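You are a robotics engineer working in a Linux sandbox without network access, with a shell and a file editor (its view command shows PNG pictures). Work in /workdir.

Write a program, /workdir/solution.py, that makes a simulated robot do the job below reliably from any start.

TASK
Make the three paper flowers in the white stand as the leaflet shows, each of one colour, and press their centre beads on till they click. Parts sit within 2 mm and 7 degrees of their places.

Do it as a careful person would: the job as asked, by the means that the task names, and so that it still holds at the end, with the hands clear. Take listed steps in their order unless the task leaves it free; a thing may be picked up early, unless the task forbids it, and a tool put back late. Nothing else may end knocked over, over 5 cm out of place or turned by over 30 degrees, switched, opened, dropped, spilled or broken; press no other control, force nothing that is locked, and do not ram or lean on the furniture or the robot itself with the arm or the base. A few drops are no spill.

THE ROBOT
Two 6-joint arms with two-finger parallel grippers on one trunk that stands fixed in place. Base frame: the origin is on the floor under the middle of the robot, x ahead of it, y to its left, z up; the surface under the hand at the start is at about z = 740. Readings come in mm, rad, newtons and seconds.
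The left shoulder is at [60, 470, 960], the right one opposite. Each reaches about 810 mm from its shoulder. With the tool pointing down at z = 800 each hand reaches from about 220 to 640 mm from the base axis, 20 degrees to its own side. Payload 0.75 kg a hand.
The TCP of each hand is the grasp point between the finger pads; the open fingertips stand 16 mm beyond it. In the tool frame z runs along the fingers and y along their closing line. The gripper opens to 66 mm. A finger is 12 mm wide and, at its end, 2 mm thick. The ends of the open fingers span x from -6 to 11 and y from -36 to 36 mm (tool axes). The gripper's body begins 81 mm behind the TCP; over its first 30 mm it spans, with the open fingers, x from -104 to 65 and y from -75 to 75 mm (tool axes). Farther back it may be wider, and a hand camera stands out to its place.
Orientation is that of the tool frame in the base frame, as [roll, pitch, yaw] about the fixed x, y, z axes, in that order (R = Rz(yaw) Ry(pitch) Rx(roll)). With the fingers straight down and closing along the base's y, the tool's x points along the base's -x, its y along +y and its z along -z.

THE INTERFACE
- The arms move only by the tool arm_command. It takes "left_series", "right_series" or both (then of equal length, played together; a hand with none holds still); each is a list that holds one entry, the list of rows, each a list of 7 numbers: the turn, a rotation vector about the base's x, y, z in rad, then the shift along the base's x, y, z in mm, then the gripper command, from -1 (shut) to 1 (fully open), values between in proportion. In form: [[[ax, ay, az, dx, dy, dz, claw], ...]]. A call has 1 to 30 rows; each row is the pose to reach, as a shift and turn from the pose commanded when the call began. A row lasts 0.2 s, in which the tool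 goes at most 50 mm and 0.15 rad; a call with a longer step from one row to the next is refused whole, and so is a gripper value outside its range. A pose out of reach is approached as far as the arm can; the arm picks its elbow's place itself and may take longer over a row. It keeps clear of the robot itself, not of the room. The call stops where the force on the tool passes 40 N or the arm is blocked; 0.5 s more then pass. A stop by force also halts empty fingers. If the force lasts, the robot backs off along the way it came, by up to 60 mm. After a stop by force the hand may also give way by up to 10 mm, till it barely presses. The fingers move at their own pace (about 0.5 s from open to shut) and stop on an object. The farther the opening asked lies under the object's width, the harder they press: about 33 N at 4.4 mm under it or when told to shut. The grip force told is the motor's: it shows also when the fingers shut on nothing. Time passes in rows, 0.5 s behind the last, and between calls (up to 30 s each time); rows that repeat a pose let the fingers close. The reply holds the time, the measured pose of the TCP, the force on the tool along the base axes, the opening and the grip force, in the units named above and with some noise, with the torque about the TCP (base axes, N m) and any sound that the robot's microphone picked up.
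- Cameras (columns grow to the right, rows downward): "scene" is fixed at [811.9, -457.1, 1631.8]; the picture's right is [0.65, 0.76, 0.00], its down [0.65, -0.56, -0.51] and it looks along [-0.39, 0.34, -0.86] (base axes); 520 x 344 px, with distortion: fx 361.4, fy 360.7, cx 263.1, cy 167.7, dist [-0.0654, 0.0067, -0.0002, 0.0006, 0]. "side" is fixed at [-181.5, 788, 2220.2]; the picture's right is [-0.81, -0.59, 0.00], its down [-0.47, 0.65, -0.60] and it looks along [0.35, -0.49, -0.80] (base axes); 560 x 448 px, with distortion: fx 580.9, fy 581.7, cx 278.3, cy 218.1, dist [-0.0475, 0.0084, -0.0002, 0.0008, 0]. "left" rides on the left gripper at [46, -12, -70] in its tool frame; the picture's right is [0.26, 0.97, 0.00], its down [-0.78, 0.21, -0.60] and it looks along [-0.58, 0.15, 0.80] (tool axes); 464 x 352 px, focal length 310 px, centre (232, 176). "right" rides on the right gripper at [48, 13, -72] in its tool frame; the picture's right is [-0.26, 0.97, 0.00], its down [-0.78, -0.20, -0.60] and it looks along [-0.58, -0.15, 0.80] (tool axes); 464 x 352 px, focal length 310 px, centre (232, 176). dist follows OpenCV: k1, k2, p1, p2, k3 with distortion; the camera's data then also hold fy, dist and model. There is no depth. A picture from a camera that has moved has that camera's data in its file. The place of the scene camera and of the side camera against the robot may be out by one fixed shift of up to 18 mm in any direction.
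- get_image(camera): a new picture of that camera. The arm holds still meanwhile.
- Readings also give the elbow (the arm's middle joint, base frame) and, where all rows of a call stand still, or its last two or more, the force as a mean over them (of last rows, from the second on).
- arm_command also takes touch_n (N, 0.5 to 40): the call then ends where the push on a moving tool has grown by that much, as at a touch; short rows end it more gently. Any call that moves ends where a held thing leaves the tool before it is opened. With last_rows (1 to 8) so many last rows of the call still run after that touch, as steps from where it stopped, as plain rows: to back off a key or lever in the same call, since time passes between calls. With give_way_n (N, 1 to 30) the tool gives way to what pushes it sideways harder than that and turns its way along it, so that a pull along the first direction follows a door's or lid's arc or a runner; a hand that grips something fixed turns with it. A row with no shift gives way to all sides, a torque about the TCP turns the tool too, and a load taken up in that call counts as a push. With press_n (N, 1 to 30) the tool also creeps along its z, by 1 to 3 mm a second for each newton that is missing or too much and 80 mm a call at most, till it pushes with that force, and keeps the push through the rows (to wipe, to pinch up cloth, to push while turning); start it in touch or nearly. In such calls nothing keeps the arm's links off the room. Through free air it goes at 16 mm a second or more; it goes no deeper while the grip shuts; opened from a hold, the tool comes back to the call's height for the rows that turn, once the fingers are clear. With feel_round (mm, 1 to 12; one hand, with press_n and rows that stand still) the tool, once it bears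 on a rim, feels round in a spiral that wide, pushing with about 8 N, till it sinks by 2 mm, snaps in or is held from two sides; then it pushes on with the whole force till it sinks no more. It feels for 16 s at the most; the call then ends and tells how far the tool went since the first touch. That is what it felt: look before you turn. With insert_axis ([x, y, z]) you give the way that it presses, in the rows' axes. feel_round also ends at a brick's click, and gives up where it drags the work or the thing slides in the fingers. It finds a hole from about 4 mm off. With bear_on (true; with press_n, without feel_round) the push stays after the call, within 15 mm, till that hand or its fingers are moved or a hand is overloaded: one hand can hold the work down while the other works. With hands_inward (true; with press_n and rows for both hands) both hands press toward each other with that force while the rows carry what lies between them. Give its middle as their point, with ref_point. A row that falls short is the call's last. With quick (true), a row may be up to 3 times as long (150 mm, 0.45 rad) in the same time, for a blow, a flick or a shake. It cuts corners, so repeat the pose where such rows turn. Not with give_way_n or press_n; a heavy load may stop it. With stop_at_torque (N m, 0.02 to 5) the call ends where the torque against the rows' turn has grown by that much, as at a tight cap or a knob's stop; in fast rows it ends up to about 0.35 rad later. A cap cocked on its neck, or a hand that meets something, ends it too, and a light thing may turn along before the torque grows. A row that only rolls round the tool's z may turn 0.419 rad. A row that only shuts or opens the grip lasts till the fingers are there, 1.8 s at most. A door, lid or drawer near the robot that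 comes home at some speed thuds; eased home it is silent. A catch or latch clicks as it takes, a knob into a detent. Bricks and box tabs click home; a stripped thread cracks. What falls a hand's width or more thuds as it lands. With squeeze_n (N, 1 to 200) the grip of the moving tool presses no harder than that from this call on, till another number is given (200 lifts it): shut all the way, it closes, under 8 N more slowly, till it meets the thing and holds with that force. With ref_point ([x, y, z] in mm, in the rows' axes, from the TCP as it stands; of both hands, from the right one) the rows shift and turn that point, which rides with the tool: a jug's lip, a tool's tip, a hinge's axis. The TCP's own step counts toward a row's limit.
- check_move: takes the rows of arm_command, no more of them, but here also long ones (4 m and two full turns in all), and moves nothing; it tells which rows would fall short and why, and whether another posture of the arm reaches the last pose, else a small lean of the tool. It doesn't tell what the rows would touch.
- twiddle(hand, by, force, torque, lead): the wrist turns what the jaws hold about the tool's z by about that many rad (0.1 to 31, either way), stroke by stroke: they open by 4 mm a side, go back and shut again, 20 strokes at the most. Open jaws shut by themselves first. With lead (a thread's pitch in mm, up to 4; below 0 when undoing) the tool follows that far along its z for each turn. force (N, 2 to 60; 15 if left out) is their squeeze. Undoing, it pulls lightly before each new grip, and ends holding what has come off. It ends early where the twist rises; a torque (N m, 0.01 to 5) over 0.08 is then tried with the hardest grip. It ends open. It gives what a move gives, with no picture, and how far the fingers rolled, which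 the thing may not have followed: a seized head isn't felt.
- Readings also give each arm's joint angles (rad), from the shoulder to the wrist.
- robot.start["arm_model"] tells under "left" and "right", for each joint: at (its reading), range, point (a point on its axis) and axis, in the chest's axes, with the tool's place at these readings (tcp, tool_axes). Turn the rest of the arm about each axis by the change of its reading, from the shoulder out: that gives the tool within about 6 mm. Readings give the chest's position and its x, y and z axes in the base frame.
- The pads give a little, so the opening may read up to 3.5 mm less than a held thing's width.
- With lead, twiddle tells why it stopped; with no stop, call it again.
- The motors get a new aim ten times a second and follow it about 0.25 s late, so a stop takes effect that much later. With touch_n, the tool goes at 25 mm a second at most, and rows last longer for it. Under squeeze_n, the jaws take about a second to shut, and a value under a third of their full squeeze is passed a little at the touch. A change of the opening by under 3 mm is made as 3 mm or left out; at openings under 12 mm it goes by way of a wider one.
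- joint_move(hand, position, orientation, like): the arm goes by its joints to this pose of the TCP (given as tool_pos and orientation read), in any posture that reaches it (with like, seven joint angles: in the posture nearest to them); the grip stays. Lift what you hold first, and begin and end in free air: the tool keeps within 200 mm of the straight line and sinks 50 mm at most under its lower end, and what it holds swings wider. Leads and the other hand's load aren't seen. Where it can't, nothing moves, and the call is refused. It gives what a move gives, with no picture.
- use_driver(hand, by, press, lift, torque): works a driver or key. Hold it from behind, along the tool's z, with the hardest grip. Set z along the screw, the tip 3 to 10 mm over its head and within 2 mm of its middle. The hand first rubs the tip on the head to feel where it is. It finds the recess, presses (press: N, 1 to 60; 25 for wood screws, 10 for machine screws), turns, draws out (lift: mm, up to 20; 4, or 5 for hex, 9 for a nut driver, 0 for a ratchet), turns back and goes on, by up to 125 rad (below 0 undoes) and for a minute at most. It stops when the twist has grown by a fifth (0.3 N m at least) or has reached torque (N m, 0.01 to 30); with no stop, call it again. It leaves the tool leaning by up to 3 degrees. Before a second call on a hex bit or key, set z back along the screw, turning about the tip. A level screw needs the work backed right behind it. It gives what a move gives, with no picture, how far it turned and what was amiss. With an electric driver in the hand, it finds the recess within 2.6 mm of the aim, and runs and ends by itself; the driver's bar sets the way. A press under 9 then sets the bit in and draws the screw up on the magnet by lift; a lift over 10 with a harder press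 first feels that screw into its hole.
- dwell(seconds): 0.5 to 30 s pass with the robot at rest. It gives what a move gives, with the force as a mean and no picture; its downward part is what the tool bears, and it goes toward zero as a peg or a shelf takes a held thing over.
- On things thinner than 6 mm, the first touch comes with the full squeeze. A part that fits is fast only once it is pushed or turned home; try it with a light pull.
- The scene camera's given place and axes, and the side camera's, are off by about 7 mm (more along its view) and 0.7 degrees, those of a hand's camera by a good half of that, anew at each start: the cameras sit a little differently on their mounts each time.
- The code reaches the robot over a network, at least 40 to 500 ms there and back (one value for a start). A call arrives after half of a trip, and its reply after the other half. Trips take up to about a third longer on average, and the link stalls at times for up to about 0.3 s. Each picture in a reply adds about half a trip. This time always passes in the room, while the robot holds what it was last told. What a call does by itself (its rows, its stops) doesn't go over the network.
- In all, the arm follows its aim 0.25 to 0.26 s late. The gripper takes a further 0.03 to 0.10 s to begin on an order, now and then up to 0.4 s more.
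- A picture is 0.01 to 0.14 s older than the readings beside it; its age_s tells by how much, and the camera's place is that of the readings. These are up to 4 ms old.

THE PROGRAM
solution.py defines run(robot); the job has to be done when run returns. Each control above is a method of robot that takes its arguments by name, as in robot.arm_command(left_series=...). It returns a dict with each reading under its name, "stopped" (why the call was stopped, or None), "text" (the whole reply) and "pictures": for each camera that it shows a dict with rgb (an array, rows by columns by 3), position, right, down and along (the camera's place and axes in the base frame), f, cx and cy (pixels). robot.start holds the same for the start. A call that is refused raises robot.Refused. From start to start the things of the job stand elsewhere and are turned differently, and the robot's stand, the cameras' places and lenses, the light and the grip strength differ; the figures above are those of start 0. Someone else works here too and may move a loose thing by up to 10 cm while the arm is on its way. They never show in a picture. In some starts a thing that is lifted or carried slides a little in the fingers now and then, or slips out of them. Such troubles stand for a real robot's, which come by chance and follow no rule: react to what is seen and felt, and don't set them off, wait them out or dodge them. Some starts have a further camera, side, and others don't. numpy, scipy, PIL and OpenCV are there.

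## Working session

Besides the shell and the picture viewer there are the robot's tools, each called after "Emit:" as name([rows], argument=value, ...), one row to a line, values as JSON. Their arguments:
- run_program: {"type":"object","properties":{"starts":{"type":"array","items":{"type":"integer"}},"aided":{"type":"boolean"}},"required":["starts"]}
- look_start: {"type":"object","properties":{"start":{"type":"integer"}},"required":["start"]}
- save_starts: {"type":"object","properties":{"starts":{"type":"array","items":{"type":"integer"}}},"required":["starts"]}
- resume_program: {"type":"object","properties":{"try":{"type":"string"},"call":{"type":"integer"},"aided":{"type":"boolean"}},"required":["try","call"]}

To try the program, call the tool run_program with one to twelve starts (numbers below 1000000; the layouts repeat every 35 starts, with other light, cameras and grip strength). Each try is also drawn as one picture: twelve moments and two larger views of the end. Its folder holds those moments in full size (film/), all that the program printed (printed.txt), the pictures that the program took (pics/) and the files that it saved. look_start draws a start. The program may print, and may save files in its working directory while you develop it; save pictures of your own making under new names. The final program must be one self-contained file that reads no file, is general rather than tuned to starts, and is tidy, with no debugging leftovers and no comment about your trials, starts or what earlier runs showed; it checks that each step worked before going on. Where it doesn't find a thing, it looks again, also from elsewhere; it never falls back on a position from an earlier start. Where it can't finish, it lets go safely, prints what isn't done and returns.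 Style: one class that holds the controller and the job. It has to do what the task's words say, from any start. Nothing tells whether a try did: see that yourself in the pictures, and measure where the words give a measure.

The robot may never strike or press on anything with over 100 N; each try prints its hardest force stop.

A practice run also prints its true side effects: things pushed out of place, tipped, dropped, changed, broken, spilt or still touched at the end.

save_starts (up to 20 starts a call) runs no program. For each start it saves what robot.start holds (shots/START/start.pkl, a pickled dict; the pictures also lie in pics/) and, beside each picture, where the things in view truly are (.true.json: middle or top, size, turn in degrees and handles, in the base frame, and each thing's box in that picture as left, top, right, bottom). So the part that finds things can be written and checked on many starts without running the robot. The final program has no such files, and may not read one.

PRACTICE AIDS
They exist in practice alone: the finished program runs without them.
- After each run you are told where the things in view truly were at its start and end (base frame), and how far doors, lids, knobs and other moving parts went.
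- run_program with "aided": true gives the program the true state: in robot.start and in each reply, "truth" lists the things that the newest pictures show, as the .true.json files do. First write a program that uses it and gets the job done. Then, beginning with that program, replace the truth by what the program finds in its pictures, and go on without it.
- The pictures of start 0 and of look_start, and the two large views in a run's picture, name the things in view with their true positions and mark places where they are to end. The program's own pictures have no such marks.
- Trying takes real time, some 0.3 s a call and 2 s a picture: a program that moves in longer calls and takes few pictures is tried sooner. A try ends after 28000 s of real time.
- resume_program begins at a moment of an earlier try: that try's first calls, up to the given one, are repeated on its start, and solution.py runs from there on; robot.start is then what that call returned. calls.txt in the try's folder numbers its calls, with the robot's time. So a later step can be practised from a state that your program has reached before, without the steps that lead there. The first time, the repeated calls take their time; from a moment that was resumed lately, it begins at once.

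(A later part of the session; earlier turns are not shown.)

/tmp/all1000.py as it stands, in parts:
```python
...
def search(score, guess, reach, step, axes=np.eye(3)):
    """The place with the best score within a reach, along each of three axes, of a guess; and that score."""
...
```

View /workdir/view/a.png

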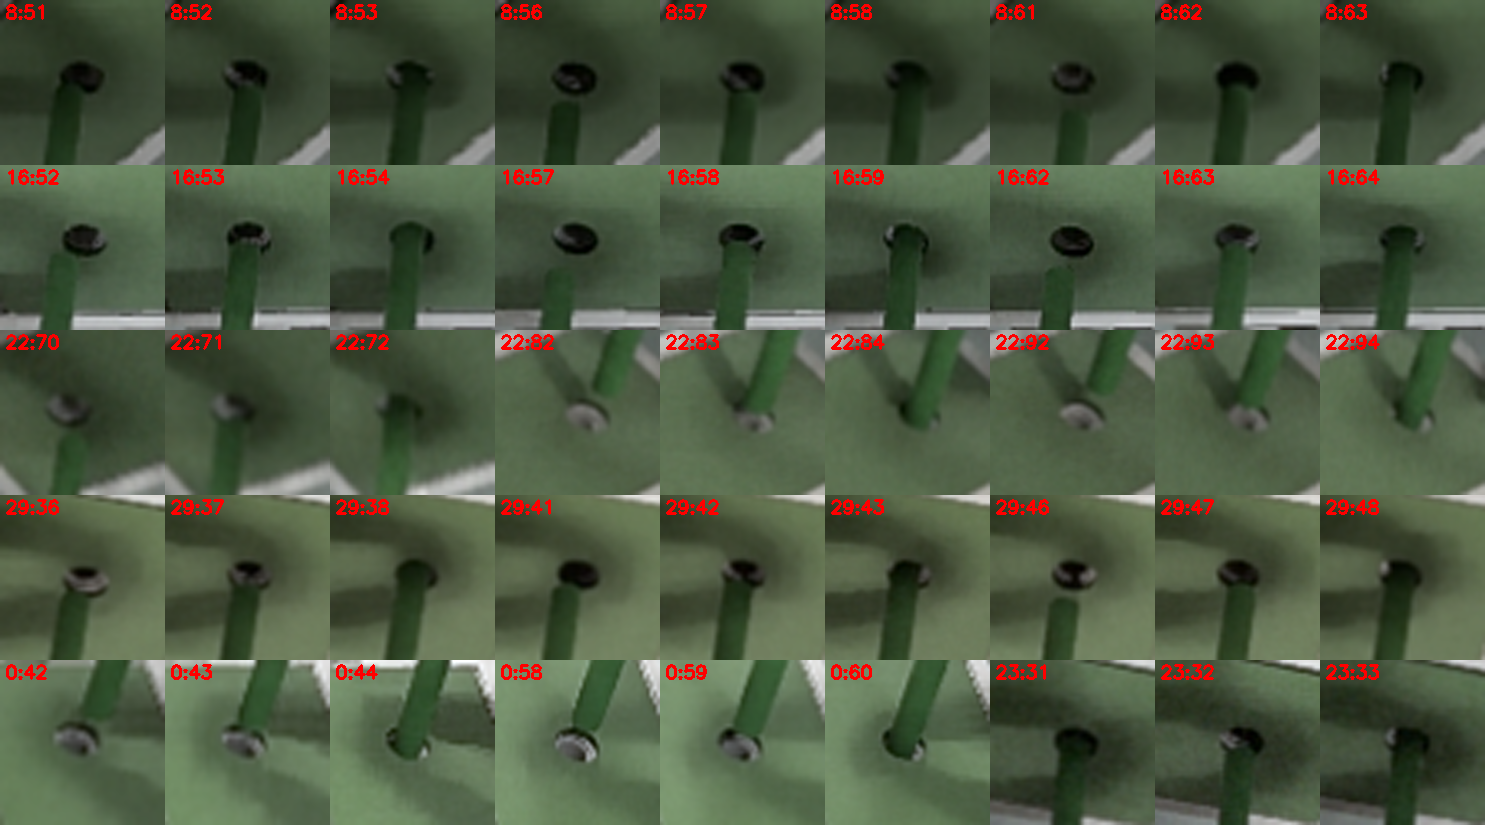

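```bash
cd /workdir; for f in runs/029_start*/trace.txt; do grep -H "^petals" $f | awk '{s=$5<0?-$5:$5; if (s>3||$7<0.4) print}' | sed 's/runs.029_start//; s/.trace.txt//; s/petals//' | cut -c1-80; done; grep -h -c "^petals" runs/029_start*/trace.txt | paste -sd+ | bc
python3 - <<'E'
import glob,re
for d in sorted(glob.glob('/workdir/runs/029_start*')):
    L=open(d+'/trace.txt').read().split('\n')
    for k,l in enumerate(L):
        if l.startswith('shut collar'):
            o=d.split('start')[1]+' '+' '.join(l.split()[2:4])+' '+l.split('] [')[-1].replace(' ','')[:26]; n=0
            for m in L[k+1:k+60]:
                if m.startswith('load collar') and n<3: t=[float(x) for x in re.findall(r'-?[\d.]+',m.split('turn')[1].split('miss')[0])]; o+=' piv%.0f sp%.0f'%((t[0]**2+t[1]**2)**.5,t[2]); n+=1
                if m.startswith(('Trouble','petals','put')): o+=' -> '+m[:34]; break
            if 'petals' not in o or re.search(r'piv\d\d',o): print(o)
E
```

```text
1: small purple spin 26.6 plain 0.76 [0. 0.] [0.9 0.5 0. ]
1: small yellow spin 13.5 plain 0.16 [0.6 1.2] [-6.8  8.2  0. ]
22: small pink spin 0.6 plain 0.30 [-1.2 -1.2] [-1.9 -0.4  0. ]
14 left 53.4 451.7,-35.6,758.1]tilt23.0 piv0 sp-0 piv0 sp-0 piv0 sp-0 -> Trouble: the collar missed the pin
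15 right 53.5 704.6,-436.5,762.3]tilt30. piv0 sp-0 -> Trouble: the right arm stopped (st
16 right 53.5 521.3,-204.0,765.4]tilt30. piv0 sp-0 -> put down [332.0, 88.0, 740.0] tilt
16 left 0.0 325.4,83.7,758.1]tilt23.0a -> Trouble: the fingers missed the co
16 right 53.5 451.6,-203.2,765.4]tilt30. piv0 sp-1 -> Trouble: the right arm stopped (st
20 right 53.9 563.6,-162.3,758.9]tilt5.0 piv0 sp0 piv0 sp0 piv6 sp-1 -> Trouble: the collar missed the pin
21 right 53.7 405.8,-251.7,764.8]tilt34. piv6 sp-1 -> Trouble: the collar sits badly in 
23 right 53.8 396.7,-247.8,766.6]tilt15. piv0 sp-0 -> put down [284.0, 4.0, 740.0] tilt 
23 right 53.4 447.1,-170.0,765.4]tilt30. piv0 sp-0 -> Trouble: the right arm stopped (st
8 right 53.6 640.3,-306.1,764.1]tilt15. piv6 sp-3 piv0 sp-0 piv20 sp-12 -> Trouble: the collar isn't on the p
8 right 57.9 375.5,-475.7,754.3]tilt30. -> Trouble: the fingers missed the co
8 right 64.6 375.4,-473.5,754.2]tilt30. -> Trouble: the fingers missed the co
8 right 52.6 375.5,-473.5,754.1]tilt30. -> Trouble: the right arm stopped (stbash: bc: command not found
```

```bash
cd /workdir && ls && wc -l src/*.py
```

```text
__pycache__
dev
pics
runs
shots
solution.py
src
src_old1
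src_old2
src_old3
src_old4
start0
states
view
   198 src/a_geometry.py
   254 src/b_shapes.py
   214 src/c1_vision.py
   486 src/c2_find.py
    47 src/d_head.py
   148 src/e_calib.py
   229 src/f_move.py
   173 src/g_stock.py
   154 src/h_plan.py
   309 src/i_skills.py
   259 src/j_job.py
     4 src/z_run.py
  2475 total
```

```bash
cd /workdir && cat src/a_geometry.py src/b_shapes.py src/d_head.py
```

```text
"""Assembles the three paper flowers in their stand.

Lengths are in mm and angles in rad; a pose is a 4 x 4 matrix in the base frame.
"""
from collections import Counter
from itertools import chain
from types import SimpleNamespace as Record

import cv2
import numpy as np
from scipy.optimize import least_squares, linear_sum_assignment
from scipy.spatial import ConvexHull
from scipy.spatial.transform import Rotation

# ---------------------------------------------------------------- the robot

SIDES = ("left", "right")
OTHER = {"left": "right", "right": "left"}
MIRROR = {"left": 1.0, "right": -1.0}
SHOULDER = {side: np.array([60.0, 470.0 * MIRROR[side], 960.0]) for side in SIDES}
LINKS = np.array([305.85, 300.0, 199.75])
ELBOW_KINK = np.arctan2(59.55, 300)
TOOL_AXES = np.array([[0.0, 0.0, 1.0], [0.0, 1.0, 0.0], [-1.0, 0.0, 0.0]])
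UP = np.array([0.0, 0.0, 1.0])
OPEN = 66.0
TABLE_Z = 740.0
BOARD_Z = 748.0
# The joint angles that are used: short of the stops, of a straight elbow and of a straight wrist.
JOINT_LOW = np.array([-2.0, -2.4, 0.36, -2.0, 0.28, -2.98])
JOINT_HIGH = np.array([2.0, -0.175, 2.6, 2.0, 2.12, 2.98])
# The upper front edge of the robot's own stand, which it won't bring a hand close to.
BODY_EDGE = np.array([173.0, 0.0, 834.0])
# How stiff the joints are, in N m a rad.
STIFFNESS = np.array([43.0, 265.0, 227.0, 10.0, 37.0, 10.0])


def rotation(axis, angle):
    """Rotation matrices about the x (0), y (1) or z (2) axis."""
    angle = np.asarray(angle, float)
    i, j = (axis + 1) % 3, (axis + 2) % 3
    matrix = np.zeros(angle.shape + (3, 3))
    matrix[..., axis, axis] = 1
    matrix[..., i, i] = matrix[..., j, j] = np.cos(angle)
    matrix[..., j, i] = np.sin(angle)
    matrix[..., i, j] = -np.sin(angle)
    return matrix


def turn(vector):
    return Rotation.from_rotvec(vector).as_matrix()


def turn_between(start, end):
    """The rotation vector that takes one pose's orientation to another's."""
    return Rotation.from_matrix(end[:3, :3] @ start[:3, :3].T).as_rotvec()


def frame(position=(0.0, 0.0, 0.0), axes=np.eye(3)):
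    position, axes = np.asarray(position, float), np.asarray(axes, float)
    pose = np.zeros(np.broadcast_shapes(position.shape[:-1], axes.shape[:-2]) + (4, 4))
    pose[..., :3, :3], pose[..., :3, 3], pose[..., 3, 3] = axes, position, 1
    return pose


def invert(pose):
    axes = np.swapaxes(pose[..., :3, :3], -1, -2)
    return frame(-(axes @ pose[..., :3, 3:])[..., 0], axes)


def apply(pose, points):
    points = np.asarray(points, float)
    if points.ndim == 1:
        return pose[..., :3, :3] @ points + pose[..., :3, 3]
    return points @ np.swapaxes(pose[..., :3, :3], -1, -2) + pose[..., None, :3, 3]


def shifted(pose, shift):
    return frame(pose[..., :3, 3] + shift, pose[..., :3, :3])


def length(vectors):
    return np.linalg.norm(vectors, axis=-1)


def unit(vectors):
    return vectors / length(vectors)[..., None]


def wrap(angle, period=2 * np.pi):
    return (angle + period / 2) % period - period / 2


def in_rows(start, poses):
    """The poses, with more between those that lie too far apart for one row."""
    rows = [start]
    for pose in poses:
        last = rows[-1]
        way, swing = pose[:3, 3] - last[:3, 3], turn_between(last, pose)
        shares = np.linspace(0, 1, int(max(length(way) / 49, length(swing) / 0.149)) + 2)[1:]
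        rows += [frame(last[:3, 3] + share * way, turn(share * swing) @ last[:3, :3]) for share in shares]
    return rows[1:]


def heading(vector):
    return np.arctan2(vector[..., 1], vector[..., 0])


def leaning(azimuth, tilt):
    """Tool axes with the fingers tilted toward the azimuth and the camera on their upper side."""
    return rotation(2, azimuth) @ rotation(1, -np.asarray(tilt)) @ np.diag([1.0, -1.0, -1.0])


def forward(side, joints, links=LINKS):
    """The tool's pose for waist, shoulder, elbow, forearm roll, wrist pitch and tool roll."""
    q = np.moveaxis(np.asarray(joints, float), -1, 0)
    waist = rotation(2, q[0])
    upper, fore = waist @ rotation(1, q[1]), waist @ rotation(1, q[1] + q[2])
    axes = fore @ rotation(0, q[3]) @ rotation(1, q[4]) @ rotation(0, q[5]) @ TOOL_AXES
    reach = links[0] * upper[..., 0] + links[1] * fore[..., 0] + links[2] * axes[..., 2]
    return frame(SHOULDER[side] + reach, axes)


def inverse(side, pose, links=LINKS):
    """Joint angles for a pose; one that is out of reach gives a straight elbow."""
    wrist = pose[..., :3, 3] - links[2] * pose[..., :3, 2] - SHOULDER[side]
    cosine = (length(wrist) ** 2 - links[0] ** 2 - links[1] ** 2) / (2 * links[0] * links[1])
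    bend = np.arccos(np.clip(cosine, -1, 1))
    rise = (np.arctan2(wrist[..., 2], length(wrist[..., :2]))
            + np.arctan2(links[1] * np.sin(bend), links[0] + links[1] * np.cos(bend)))
    fore = rotation(2, heading(wrist)) @ rotation(1, bend - rise)
    m = np.swapaxes(fore, -1, -2) @ pose[..., :3, :3] @ TOOL_AXES.T
    return np.stack([heading(wrist), -rise, bend, np.arctan2(m[..., 1, 0], -m[..., 2, 0]),
                     np.arccos(np.clip(m[..., 0, 0], -1, 1)), np.arctan2(m[..., 0, 1], m[..., 0, 2])], -1)


def joint_readings(side, q):
    """The robot's own seven joint readings for the six angles used here."""
    sign = -MIRROR[side]
    return [float(a) for a in (sign * q[0], q[1] + np.pi / 2 - ELBOW_KINK, 0, q[2] + ELBOW_KINK,
                               sign * q[3], q[4], sign * q[5])]


def jacobian(side, joints):
    """How the tool's place (3) and orientation (3) change with each joint."""
    here, nudged = forward(side, joints), forward(side, joints + 1e-5 * np.eye(6))
    turns = Rotation.from_matrix(nudged[:, :3, :3] @ here[:3, :3].T).as_rotvec()
    return np.c_[nudged[:, :3, 3] - here[:3, 3], turns].T / 1e-5


def give_under(side, joints, point, force):
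    """By how much the joints fall behind their commands when a point of the tool exerts a force."""
    lever = jacobian(side, joints)
    lever = lever[:3] + np.cross(lever[3:].T, forward(side, joints)[:3, :3] @ point).T
    return force @ lever / 1000 / STIFFNESS


def read_joints(reply, side):
    """The six joint angles, with their coarse steps filled in from the tool's finer position."""
    a, sign = reply[side + "_joint angles"], -MIRROR[side]
    joints = np.array([sign * a[0], a[1] - np.pi / 2 + ELBOW_KINK, a[3] - ELBOW_KINK, sign * a[4], a[5], sign * a[6]])
    gap = reply[side + "_tool_pos"] - forward(side, joints)[:3, 3]
    return joints + np.linalg.pinv(jacobian(side, joints)[:3], 1e-3) @ gap


def strain(joints, slack=0.0):
    """Grows as a posture nears the end of what the arm does well; infinite beyond it and the slack."""
    spare = np.minimum(joints - JOINT_LOW, JOINT_HIGH - joints) + slack
    cost = np.exp(-np.maximum(spare, 0) / [0.1, 0.04, 0.15, 0.5, 0.15, 0.05]).sum(-1)
    return np.where(spare.min(-1) > 0, cost, np.inf)


def within_reach(side, pose, reach=585.0):
    """The pose, drawn back toward the shoulder till the wrist is within a reach of it."""
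    wrist = pose[:3, 3] - LINKS[2] * pose[:3, 2] - SHOULDER[side]
    excess = length(wrist[:2]) - np.sqrt(reach ** 2 - wrist[2] ** 2)
    return shifted(pose, -max(excess, 0) * unit(wrist * [1, 1, 0]))


def joint_loads(side, joints):
    """By how much the arm's weight makes each joint lead its command, and how much friction can add or take."""
    fore = LINKS[1] * np.cos(joints[1] + joints[2])
    wrist = fore + LINKS[0] * np.cos(joints[1])
    sag = [0, 0.0366 * wrist, 0.0247 * fore, 0, 0, 0] - jacobian(side, joints)[2] * [0, 0.0052, 0.0106, 0.032, 0.0233, 0]
    return sag / 1000, np.array([4.5, 2.7 + 0.0208 * wrist, 8.2, 2.0, 2.1, 4.8]) / 1000


def after_friction(joints, commands, band, seconds):
    """Where joints with dry friction come to rest under new commands: the mean and the variance.

    A joint sticks, and only creeps, while its lead over the command is within the band.
    """
    middle, half = band.mean(0), (band[1] - band[0]) / 2
    pull = joints - commands - middle
    slips = 0.5 + 0.5 * np.tanh((np.abs(pull) - 1.2 * half) / (0.05 * half + 0.0014))
    stuck, slid = pull * np.exp(-seconds / 20), np.sign(pull) * half * np.exp(-max(seconds - 1.2, 0) / 20)
    scatter = np.array([1.1, 1.5, 2.2, 1.0, 1.2, 1.5]) / 1000
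    return (commands + middle + stuck + slips * (slid - stuck),
            slips * scatter ** 2 + slips * (1 - slips) * (slid - stuck) ** 2)

# ---------------------------------------------------------------- the parts

# Each colour's hue (degrees) and least strength in the plane of log(red / green) and log(blue / green).
TINTS = {"purple": (66, 0.17), "pink": (24, 0.16), "yellow": (-78, 0.31), "green": (-125, 0.25),
         "wood": (-48, 0.2), "brown": (-39, 0.22)}
COLOURS = ("pink", "yellow", "purple")
SIXTH = np.pi / 3
STAND_Z = 787.0
CARD_Z = 756.0
BOARD_HALF = (140.0, 125.0)
STAND_HALF = (105.0, 34.0)
PEGS = (((-88, 0, 88), (-82, 0, 82)), ((-44, 26, 96), (0,)))
PITCH = 70.0
RECESS = 3.0
STEM = 126.0
SHOULDER_Z = 100.0
BLOCK = 22.0


def ring(radius, height, x=0.0, count=24):
    angles = np.arange(count) * 2 * np.pi / count
    return np.stack([x + radius * np.cos(angles), radius * np.sin(angles), np.full(count, float(height))], 1)


def rings(*profile):
    return np.concatenate([ring(radius, height) for radius, height in profile])


def box_corners(xs, ys, zs):
    return np.array([(x, y, z) for x in xs for y in ys for z in zs], float)


def balls(points, radius):
    return np.c_[points, np.full(len(points), float(radius))]


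def make_shape(solids, sheets=(), holes=(), **facts):
    """A silhouette model: convex solids, thin sheets (polygons) and holes (pairs of rings).

    Its balls (x, y, z, radius), given among the facts, stand for it as an obstacle.
    """
    pieces = [*solids, *sheets, *(rim for hole in holes for rim in hole)]
    points = np.concatenate(pieces)
    low, high = points.min(0), points.max(0)
    return Record(points=points, hull=points[ConvexHull(points).vertices], cuts=np.cumsum([len(piece) for piece in pieces])[:-1],
                  solids=len(solids), sheets=len(sheets), centre=(low + high) / 2, size=float((high - low).max()), **facts)


def petal_shape(radii, half_angles, heights, hub):
    """Six petals, the first along x, round a hub with a hole."""
    sheets = []
    for k in range(6):
        angles = k * SIXTH + np.outer(half_angles, np.linspace(-1, 1, 5))
        grid = np.stack([radii[:, None] * np.cos(angles), radii[:, None] * np.sin(angles),
                         np.broadcast_to(heights[:, None], angles.shape)], -1)
        sheets += [np.concatenate([inner, outer[::-1]]) for inner, outer in zip(grid, grid[1:])]
    body = np.r_[balls(ring(radii[-1] - 2, heights[-1] - 2, count=30), 2),
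                 balls(ring(radii[4] - 2, heights[4] - 1, count=18), 2), balls(ring(4, 3, count=3), 3)]
    return make_shape([rings((7, 0), (7, hub))], sheets, [(ring(2.95, 0), ring(2.95, hub))],
                      radius=radii[-1], height=max(heights[-1], hub), hub=hub, profile=(radii, heights), balls=body)


def cup_shape(radius, height, foot, curve, slit, corner, bluntness, bulge):
    t = np.array([0, .2, .4, .58, .7, .8, .88, .94, .98, 1])
    radii = 6.5 + (radius - 6.5) * (t + bulge * t * (1 - t))
    gap = np.interp(t, [0, corner], [slit, slit / 4])
    rounding = np.sqrt(np.clip(1 - np.clip((t - corner) / (1 - corner), 0, 1) ** bluntness, 0, 1))
    return petal_shape(radii, (SIXTH / 2 - gap / 2 / radii) * rounding, foot + (height - foot) * t ** curve, 5.0)


def collar_shape():
    t = np.array([0, .15, .3, .5, .65, .78, .87, .94, .98, 1])
    along = 6.5 + 20.5 * t
    across = 6.62 * np.clip(np.sin(np.pi * (0.07 + 0.93 * t)), 0, 1) ** 0.47
    return petal_shape(np.hypot(along, across), np.arctan2(across, along), 6 + 1.8 * t ** 2, 7.8)


def bead_shape(radius=7.5, waist=11.0, height=18.5):
    dome = [(radius * np.cos(a), waist + (height - waist) * np.sin(a)) for a in np.linspace(0, 1.45, 7)]
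    return make_shape([rings((radius - 0.2, 0), (radius, 0.4), *dome)], radius=radius, height=height,
                      balls=balls(box_corners([0], [0], [6.5, 11.5]), 8))


def stem_shape():
    """The green stalk; its wooden pin counts as an obstacle only."""
    solids = [rings((3.1, 0), (3.5, 0.5), (3.5, 92)), rings((3.5, 92), (7, SHOULDER_Z - 0.5), (7, SHOULDER_Z))]
    body = np.r_[balls(box_corners([0], [0], np.arange(3, STEM, 6)), 3.7), [[0, 0, SHOULDER_Z - 3, 7]]]
    return make_shape(solids, radius=3.5, height=STEM, balls=body)


def card_shape():
    holes = [(ring(5.5, 0, x), ring(5.5, 3, x)) for x in (-PITCH, 0, PITCH)]
    return make_shape([box_corners((-98, 98), (-27, 27), (0, 3))], holes=holes, radius=27.0, height=3.0,
                      balls=balls(box_corners(np.linspace(-95, 95, 25), np.linspace(-24, 24, 5), [0]), 3.5))


def stand_shape():
    """The stand, with its origin in the middle of its top."""
    xs, ys, zs = np.linspace(-101, 101, 26), np.linspace(-30, 30, 9), (-4, -16, -28, -40)
    body = np.r_[box_corners(xs, ys[[0, -1]], zs), box_corners(xs[[0, -1]], ys[1:-1], zs), box_corners(xs[1:-1:2], ys[2:-2:2], [-4])]
    return make_shape([box_corners((-105, 105), (-34, 34), (-1, 0))], balls=balls(body, 4.5))


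SHAPES = {
    "stand": stand_shape(),
    "card": card_shape(),
    "stem": stem_shape(),
    "bead": bead_shape(),
    "collar": collar_shape(),
    "large": cup_shape(28.0, 13, 2.08, 2.04, 2.0, 0.48, 4.07, 0.60),
    "middle": cup_shape(21.5, 13, 1.77, 2.01, 1.1, 0.51, 3.47, 0.55),
    "small": cup_shape(15.5, 12, 2.45, 2.34, 1.0, 0.58, 3.51, 0.47),
}
CUPS = ("large", "middle", "small")


def as_balls(kind, pose):
    body = SHAPES[kind].balls
    return np.c_[apply(pose, body[:, :3]), body[:, 3]]


def finger_shape(opening, roots=True):
    """Both fingers in the tool frame: a wedge each, and the block that it grows from."""
    pieces = [np.r_[box_corners((-1.4, 8.7), (0, 0.2), (16,)), box_corners((-18.9, 18.7), (4.5, 22.1), (-34,))]]
    if roots:
        pieces.append(np.r_[box_corners((-15, 20), (7, 37), (-32,)), box_corners((-15, 29), (7, 37), (-52,))])
    return make_shape([(piece + [0, opening / 2, 0]) * [1, sign, 1] for piece in pieces for sign in (1, -1)])


# The hand behind the fingers, as boxes (x from, x to, half width, z from, z to): slides, camera, bracket, wrist.
HAND_BOXES = ((-32, 32, 75, -115, -78), (20, 68, 36, -115, -60), (-106, -20, 26, -142, -88), (-45, 45, 50, -245, -111))


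def hand_gap(points, opening):
    """At least how far points, given in the tool frame, lie from the hand."""
    x, y, z = points[..., 0], np.abs(points[..., 1]), points[..., 2]
    back, out = 16 - z, y - opening / 2
    gap = np.max([-back, back - 52, 0.98 * (x - 8.7 - 0.2 * back), 0.94 * (-1.4 - 0.35 * back - x),
                  -out, 0.92 * (out - 2 - 0.41 * back)], 0)
    for x0, x1, half, z0, z1 in ((-19, 29, opening / 2 + 37, -80, -32), *HAND_BOXES):
        beyond = np.maximum([np.maximum(x0 - x, x - x1), y - half, np.maximum(z0 - z, z - z1)], 0)
        gap = np.minimum(gap, np.sqrt((beyond ** 2).sum(0)))
    return gap


def hand_corners(opening):
    boxes = ((-19, 29, opening / 2 + 37, -80, -32), *HAND_BOXES)
    return np.concatenate([box_corners((x0, x1), (-half, half), (z0, z1)) for x0, x1, half, z0, z1 in boxes])


def body_gap(side, poses, opening):
    """How far the hand keeps from the robot's own stand and from the arm's base, at poses as they are read."""
    corners, angles = apply(poses, np.r_[finger_ends(opening), hand_corners(opening)]), np.linspace(0, np.pi / 2, 7)
    beyond = (corners - BODY_EDGE) @ np.array([np.cos(angles), 0 * angles, np.sin(angles)])
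    edge = beyond.reshape(len(poses), -1, 8, len(angles)).min(2).max(2) - [14, 14, 2, 8, -3, 8, -8]
    offsets = corners - SHOULDER[side] + 60 * UP
    offsets[..., 2] = np.maximum(offsets[..., 2], 0)
    return np.minimum(edge.min(1), length(offsets).min(1) - 95)


def arm_balls(side, joints):
    """A hand and its forearm as obstacles."""
    tool = forward(side, joints)
    hand = np.array([(0, 0, 0, 38), (0, 0, -50, 70), (0, 0, -100, 85), (-70, 0, -115, 50), (0, 0, -165, 65)])
    elbow = SHOULDER[side] + rotation(2, joints[0]) @ rotation(1, joints[1])[:, 0] * LINKS[0]
    return np.r_[np.c_[apply(tool, hand[:, :3]), hand[:, 3]], balls(np.linspace(apply(tool, -LINKS[2] * UP), elbow, 6), 60)]


def finger_ends(opening):
    """Corners of the two fingertips and of the fingers a little way up."""
    corners = np.r_[box_corners((-1.4, 8.7), (0, 2), (16,)), box_corners((-4.9, 10.7), (0, 6), (6,))] + [0, opening / 2, 0]
    return np.r_[corners, corners * [1, -1, 1]]


def pinch_point(tilt, depth):
    """The middle of the fingers' faces at a height above their lowest corner, in the frame of the tilted tool."""
    outline = np.array([[-18.9, 0, -34], [-1.4, 0, 16], [8.7, 0, 16], [18.7, 0, -34], [-18.9, 0, -34]])
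    heights = outline @ leaning(0, tilt)[2]
    heights -= heights.min() + depth
    return np.mean([a + (b - a) * ha / (ha - hb)
                    for a, b, ha, hb in zip(outline, outline[1:], heights, heights[1:]) if ha * hb < 0], 0)


def pinches(places, spins, tilts, depths, lie=np.eye(4)):
    """Tool poses in the frame of a part that lies a certain way, each with a cost.

    Places (x and z), spins and tilts (degrees), and depths (of the fingertips under the place) map to costs.
    """
    return [(invert(lie) @ frame([x, 0, z], leaning(np.radians(spin), np.radians(tilt)))
             @ frame(-pinch_point(np.radians(tilt), depth)), places[x, z] + spins[spin] + tilts[tilt] + depths[depth])
            for x, z in places for spin in spins for tilt in tilts for depth in depths]


def petal_pinches(height, spins, depths):
    """Grasps across a cup or collar: the usual ones, and some with the very fingertips for a part that leans."""
    tilts = {30: 0, 23: 0.15, 34: 0.1, 38: 0.25, 15: 0.6, 43: 0.6, 50: 1.2, 5: 1.5, 60: 2.5, -10: 3}
    return pinches({(0, height): 0}, spins, tilts, depths) + [
        (frame(height * UP, leaning(np.radians(spin), np.radians(tilt))) @ frame([-3.6, 0, -11.5]), spins[spin] + 2 + abs(tilt - 40) / 30)
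        for spin in spins for tilt in (-40, -25, 45, 55, 65, 75, 85, 95)]


def grasp_table(width, gape, squeeze, turns, upright, lying=()):
    """The ways to hold a part, which looks the same so many times in a full turn."""
    poses, costs = map(np.array, zip(*upright, *lying))
    return Record(width=width, gape=gape, squeeze=squeeze, poses=poses, costs=costs,
                  lying=np.arange(len(costs)) >= len(upright),
                  symmetry=frame(axes=rotation(2, np.arange(turns) * 2 * np.pi / turns)))


ON_SIDE = frame(axes=rotation(1, np.pi / 2))
SIDE_TILTS = {-50: 0.3, -42: 0.1, -33: 0, -22: 0, 0: 0, 20: 0, 32: 0, 42: 0.1, 50: 0.4}
GRASPS = {
    "card": grasp_table(54, OPEN, 6, 2, pinches(
        {(x, 1.5): (x / 40) ** 2 for x in (0, 25, -25, 50, -50, 75, -75)}, {0: 0},
        {20: 0, 10: 0.1, 30: 0.1, 0: 0.4, 38: 0.5, 45: 1.2, -15: 1, -30: 1.5, -42: 2}, {3.5: 0, 0.8: 4})),
    "stem": grasp_table(7, 36, 8, 24, pinches({(0, 79): 0}, {0: 0}, {55: 0, 48: 0.3, 62: 0.4}, {5: 0}),
                        pinches({(78, 0): 0}, {0: 0, 180: 0}, SIDE_TILTS, {4.3: 0}, ON_SIDE)),
    "bead": grasp_table(15, 30, 15, 24,
                        pinches({(0, 10): 0}, {0: 0}, {30: 0, 22: 0.2, 38: 0.2, 12: 0.7, 45: 0.8, 53: 2.0}, {4: 0}),
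                        pinches({(8, 0): 0, (10, 0): 0.4}, {0: 0, 180: 0}, SIDE_TILTS, {4.5: 0}, ON_SIDE)),
    "collar": grasp_table(54, OPEN, 5, 6, petal_pinches(7.3, {30: 0}, {4.5: 0, 3: 1})),
    **{kind: grasp_table(2 * SHAPES[kind].radius, min(2 * SHAPES[kind].radius + 14, OPEN), 5, 6,
                         petal_pinches(SHAPES[kind].height - 1, {30: 0, 0: 0.1, 15: 1, 45: 1}, {7: 0, 4: 0.7}))
       for kind in CUPS},
}

# The parts of a flower in the leaflet's order: height over the stem's foot, turn from the stand's row,
# and how far over that height the part is let go.
STACK = {"stem": (0.0, 0.0, 0.0), "collar": (100.0, SIXTH / 2, 3.0), "large": (107.8, 0.0, 4.0),
         "middle": (110.8, SIXTH / 2, 7.0), "small": (113.8, 0.0, 7.5), "bead": (116.8, 0.0, 0.0)}
# Each flower's colour, its place along the stand's row, which runs to the robot's left, and its hole's depth.
FLOWERS = (("pink", PITCH, 39.0), ("purple", -PITCH, 39.0), ("yellow", 0.0, 21.0))
ROUND = ("stem", "bead")
NAMES = {"card": "card", "stem": "stem", "collar": "collar", "bead": "bead", **{kind: kind + " cup" for kind in CUPS}}
# How deep a stem is led into its hole, how far over the table a part is let go, and the cost of one more grasp.
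ENTRY = 14.0
DROP = 1.5
RELAY = 5.0
TRIES_PER_GRASP = 3
# The force with which a fingertip bears on the card, in N.
NUDGE = 2.0
# The share of a part's outline that may disagree with a close picture.
FAIR_MISS = {"card": 0.15, "stem": 0.3, "bead": 0.25, "collar": 0.18, **dict.fromkeys(CUPS, 0.15)}


def side_axes(kind, direction):
    """The axes of a stem or bead that lies on its side, with its top toward a direction."""
    return rotation(2, direction) @ rotation(1, np.pi / 2 - 0.035 * (kind == "stem"))


def leans_at(kind, rest):
    """The leans from which a part falls into a rest."""
    return np.radians([0] if rest[2, 2] < 0.5 or kind in ("card", "stem") else [0, -12, 12, -23, 23] + [-38, 38] * (kind != "bead"))

# ---------------------------------------------------------------- the job

# How far joint offsets, link lengths, base place, base tilt, camera place and camera turn may be off.
ARM_ERRORS = np.array([.015, .015, .015, .06, .04, .06, 3, 3, 4, 4, 4, .006, .006, .5, .5, .5, .004, .004, .004])
FINGERTIPS = np.array([3.6, 0.0, 16.0])
# Where each hand looks at the whole table from: x, y, z, the lean's azimuth off the radial one, its tilt (degrees).
OVERVIEW = {
    "left": ((480, 385, 1105, 15, 35), (405, 200, 1020, 20, 40), (490, 260, 980, 30, 50), (335, -80, 975, 35, 50),
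             (290, 105, 1000, 110, 50), (330, 330, 960, 175, 15), (300, 425, 1075, 160, 15),
             (465, 385, 1030, -170, 20), (480, 315, 1020, -160, 20), (445, 155, 990, -140, 15)),
    "right": ((470, -415, 1065, -20, 30), (550, -410, 1035, -15, 45), (545, -235, 1010, -25, 50),
              (385, -85, 980, -20, 50), (310, 110, 1035, -50, 50), (440, -115, 1080, -75, 30),
              (530, -300, 990, -110, 35), (370, -50, 985, -145, 5), (480, -240, 985, 200, 5), (300, -205, 1050, 150, 20)),
}
# The tool's tilts (degrees), with their costs, at which its camera looks down on a thing, or at it from the side.
DOWNWARD = {28: 0, 20: 0.05, 36: 0.05, 44: 0.25, 52: 0.5, 60: 0.9, 5: 0.5}
SIDEWAYS = {-23: 0, -13: 0.3, -31: 0.3, 76: 0, 67: 0.3}


class Florist:
    """Controls both arms and does the job. A step that goes wrong raises RuntimeError and is tried again."""

    def __init__(self, robot):
        self.robot = robot
        self.arms = {}
        for side in SIDES:
            picture = robot.start["pictures"][side]
            axes = Rotation.from_matrix(np.transpose([picture[name] for name in ("right", "down", "along")]))
            tool = forward(side, read_joints(robot.start, side))
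            self.arms[side] = Record(mount=invert(tool) @ frame(picture["position"], axes.as_matrix()),
                                     white=white_of([picture["rgb"]]), aim=tool, grip=1.0, bias=np.zeros(6),
                                     roughness=np.ones(6), synced=False, parked=False, held=None, shot=None)
            self.set_errors(side, np.zeros(len(ARM_ERRORS)), [])
        self.take_readings(robot.start)
        self.overview = []
        self.rounds = 0
        self.troubled = False
        self.laid = None
        self.boards, self.blocks, self.easel, self.plain = [], [], None, None
        self.fixtures = np.zeros((0, 4))
        self.stand = Record(kind="stand", pose=None, sure=False)
        self.flowers = [Record(colour=colour, x=x, depth=depth, lean=np.zeros(3), parts={}, clicked=False)
                        for colour, x, depth in FLOWERS]
        stock = [("card", "green"), *[("stem", "green")] * 3, *[("collar", "green")] * 3,
                 *((kind, colour) for colour in COLOURS for kind in CUPS), *[("bead", "brown")] * 3]
        self.parts = [Record(kind=kind, colour=colour, pose=None, last=None, sure=False, placed=False) for kind, colour in stock]
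```

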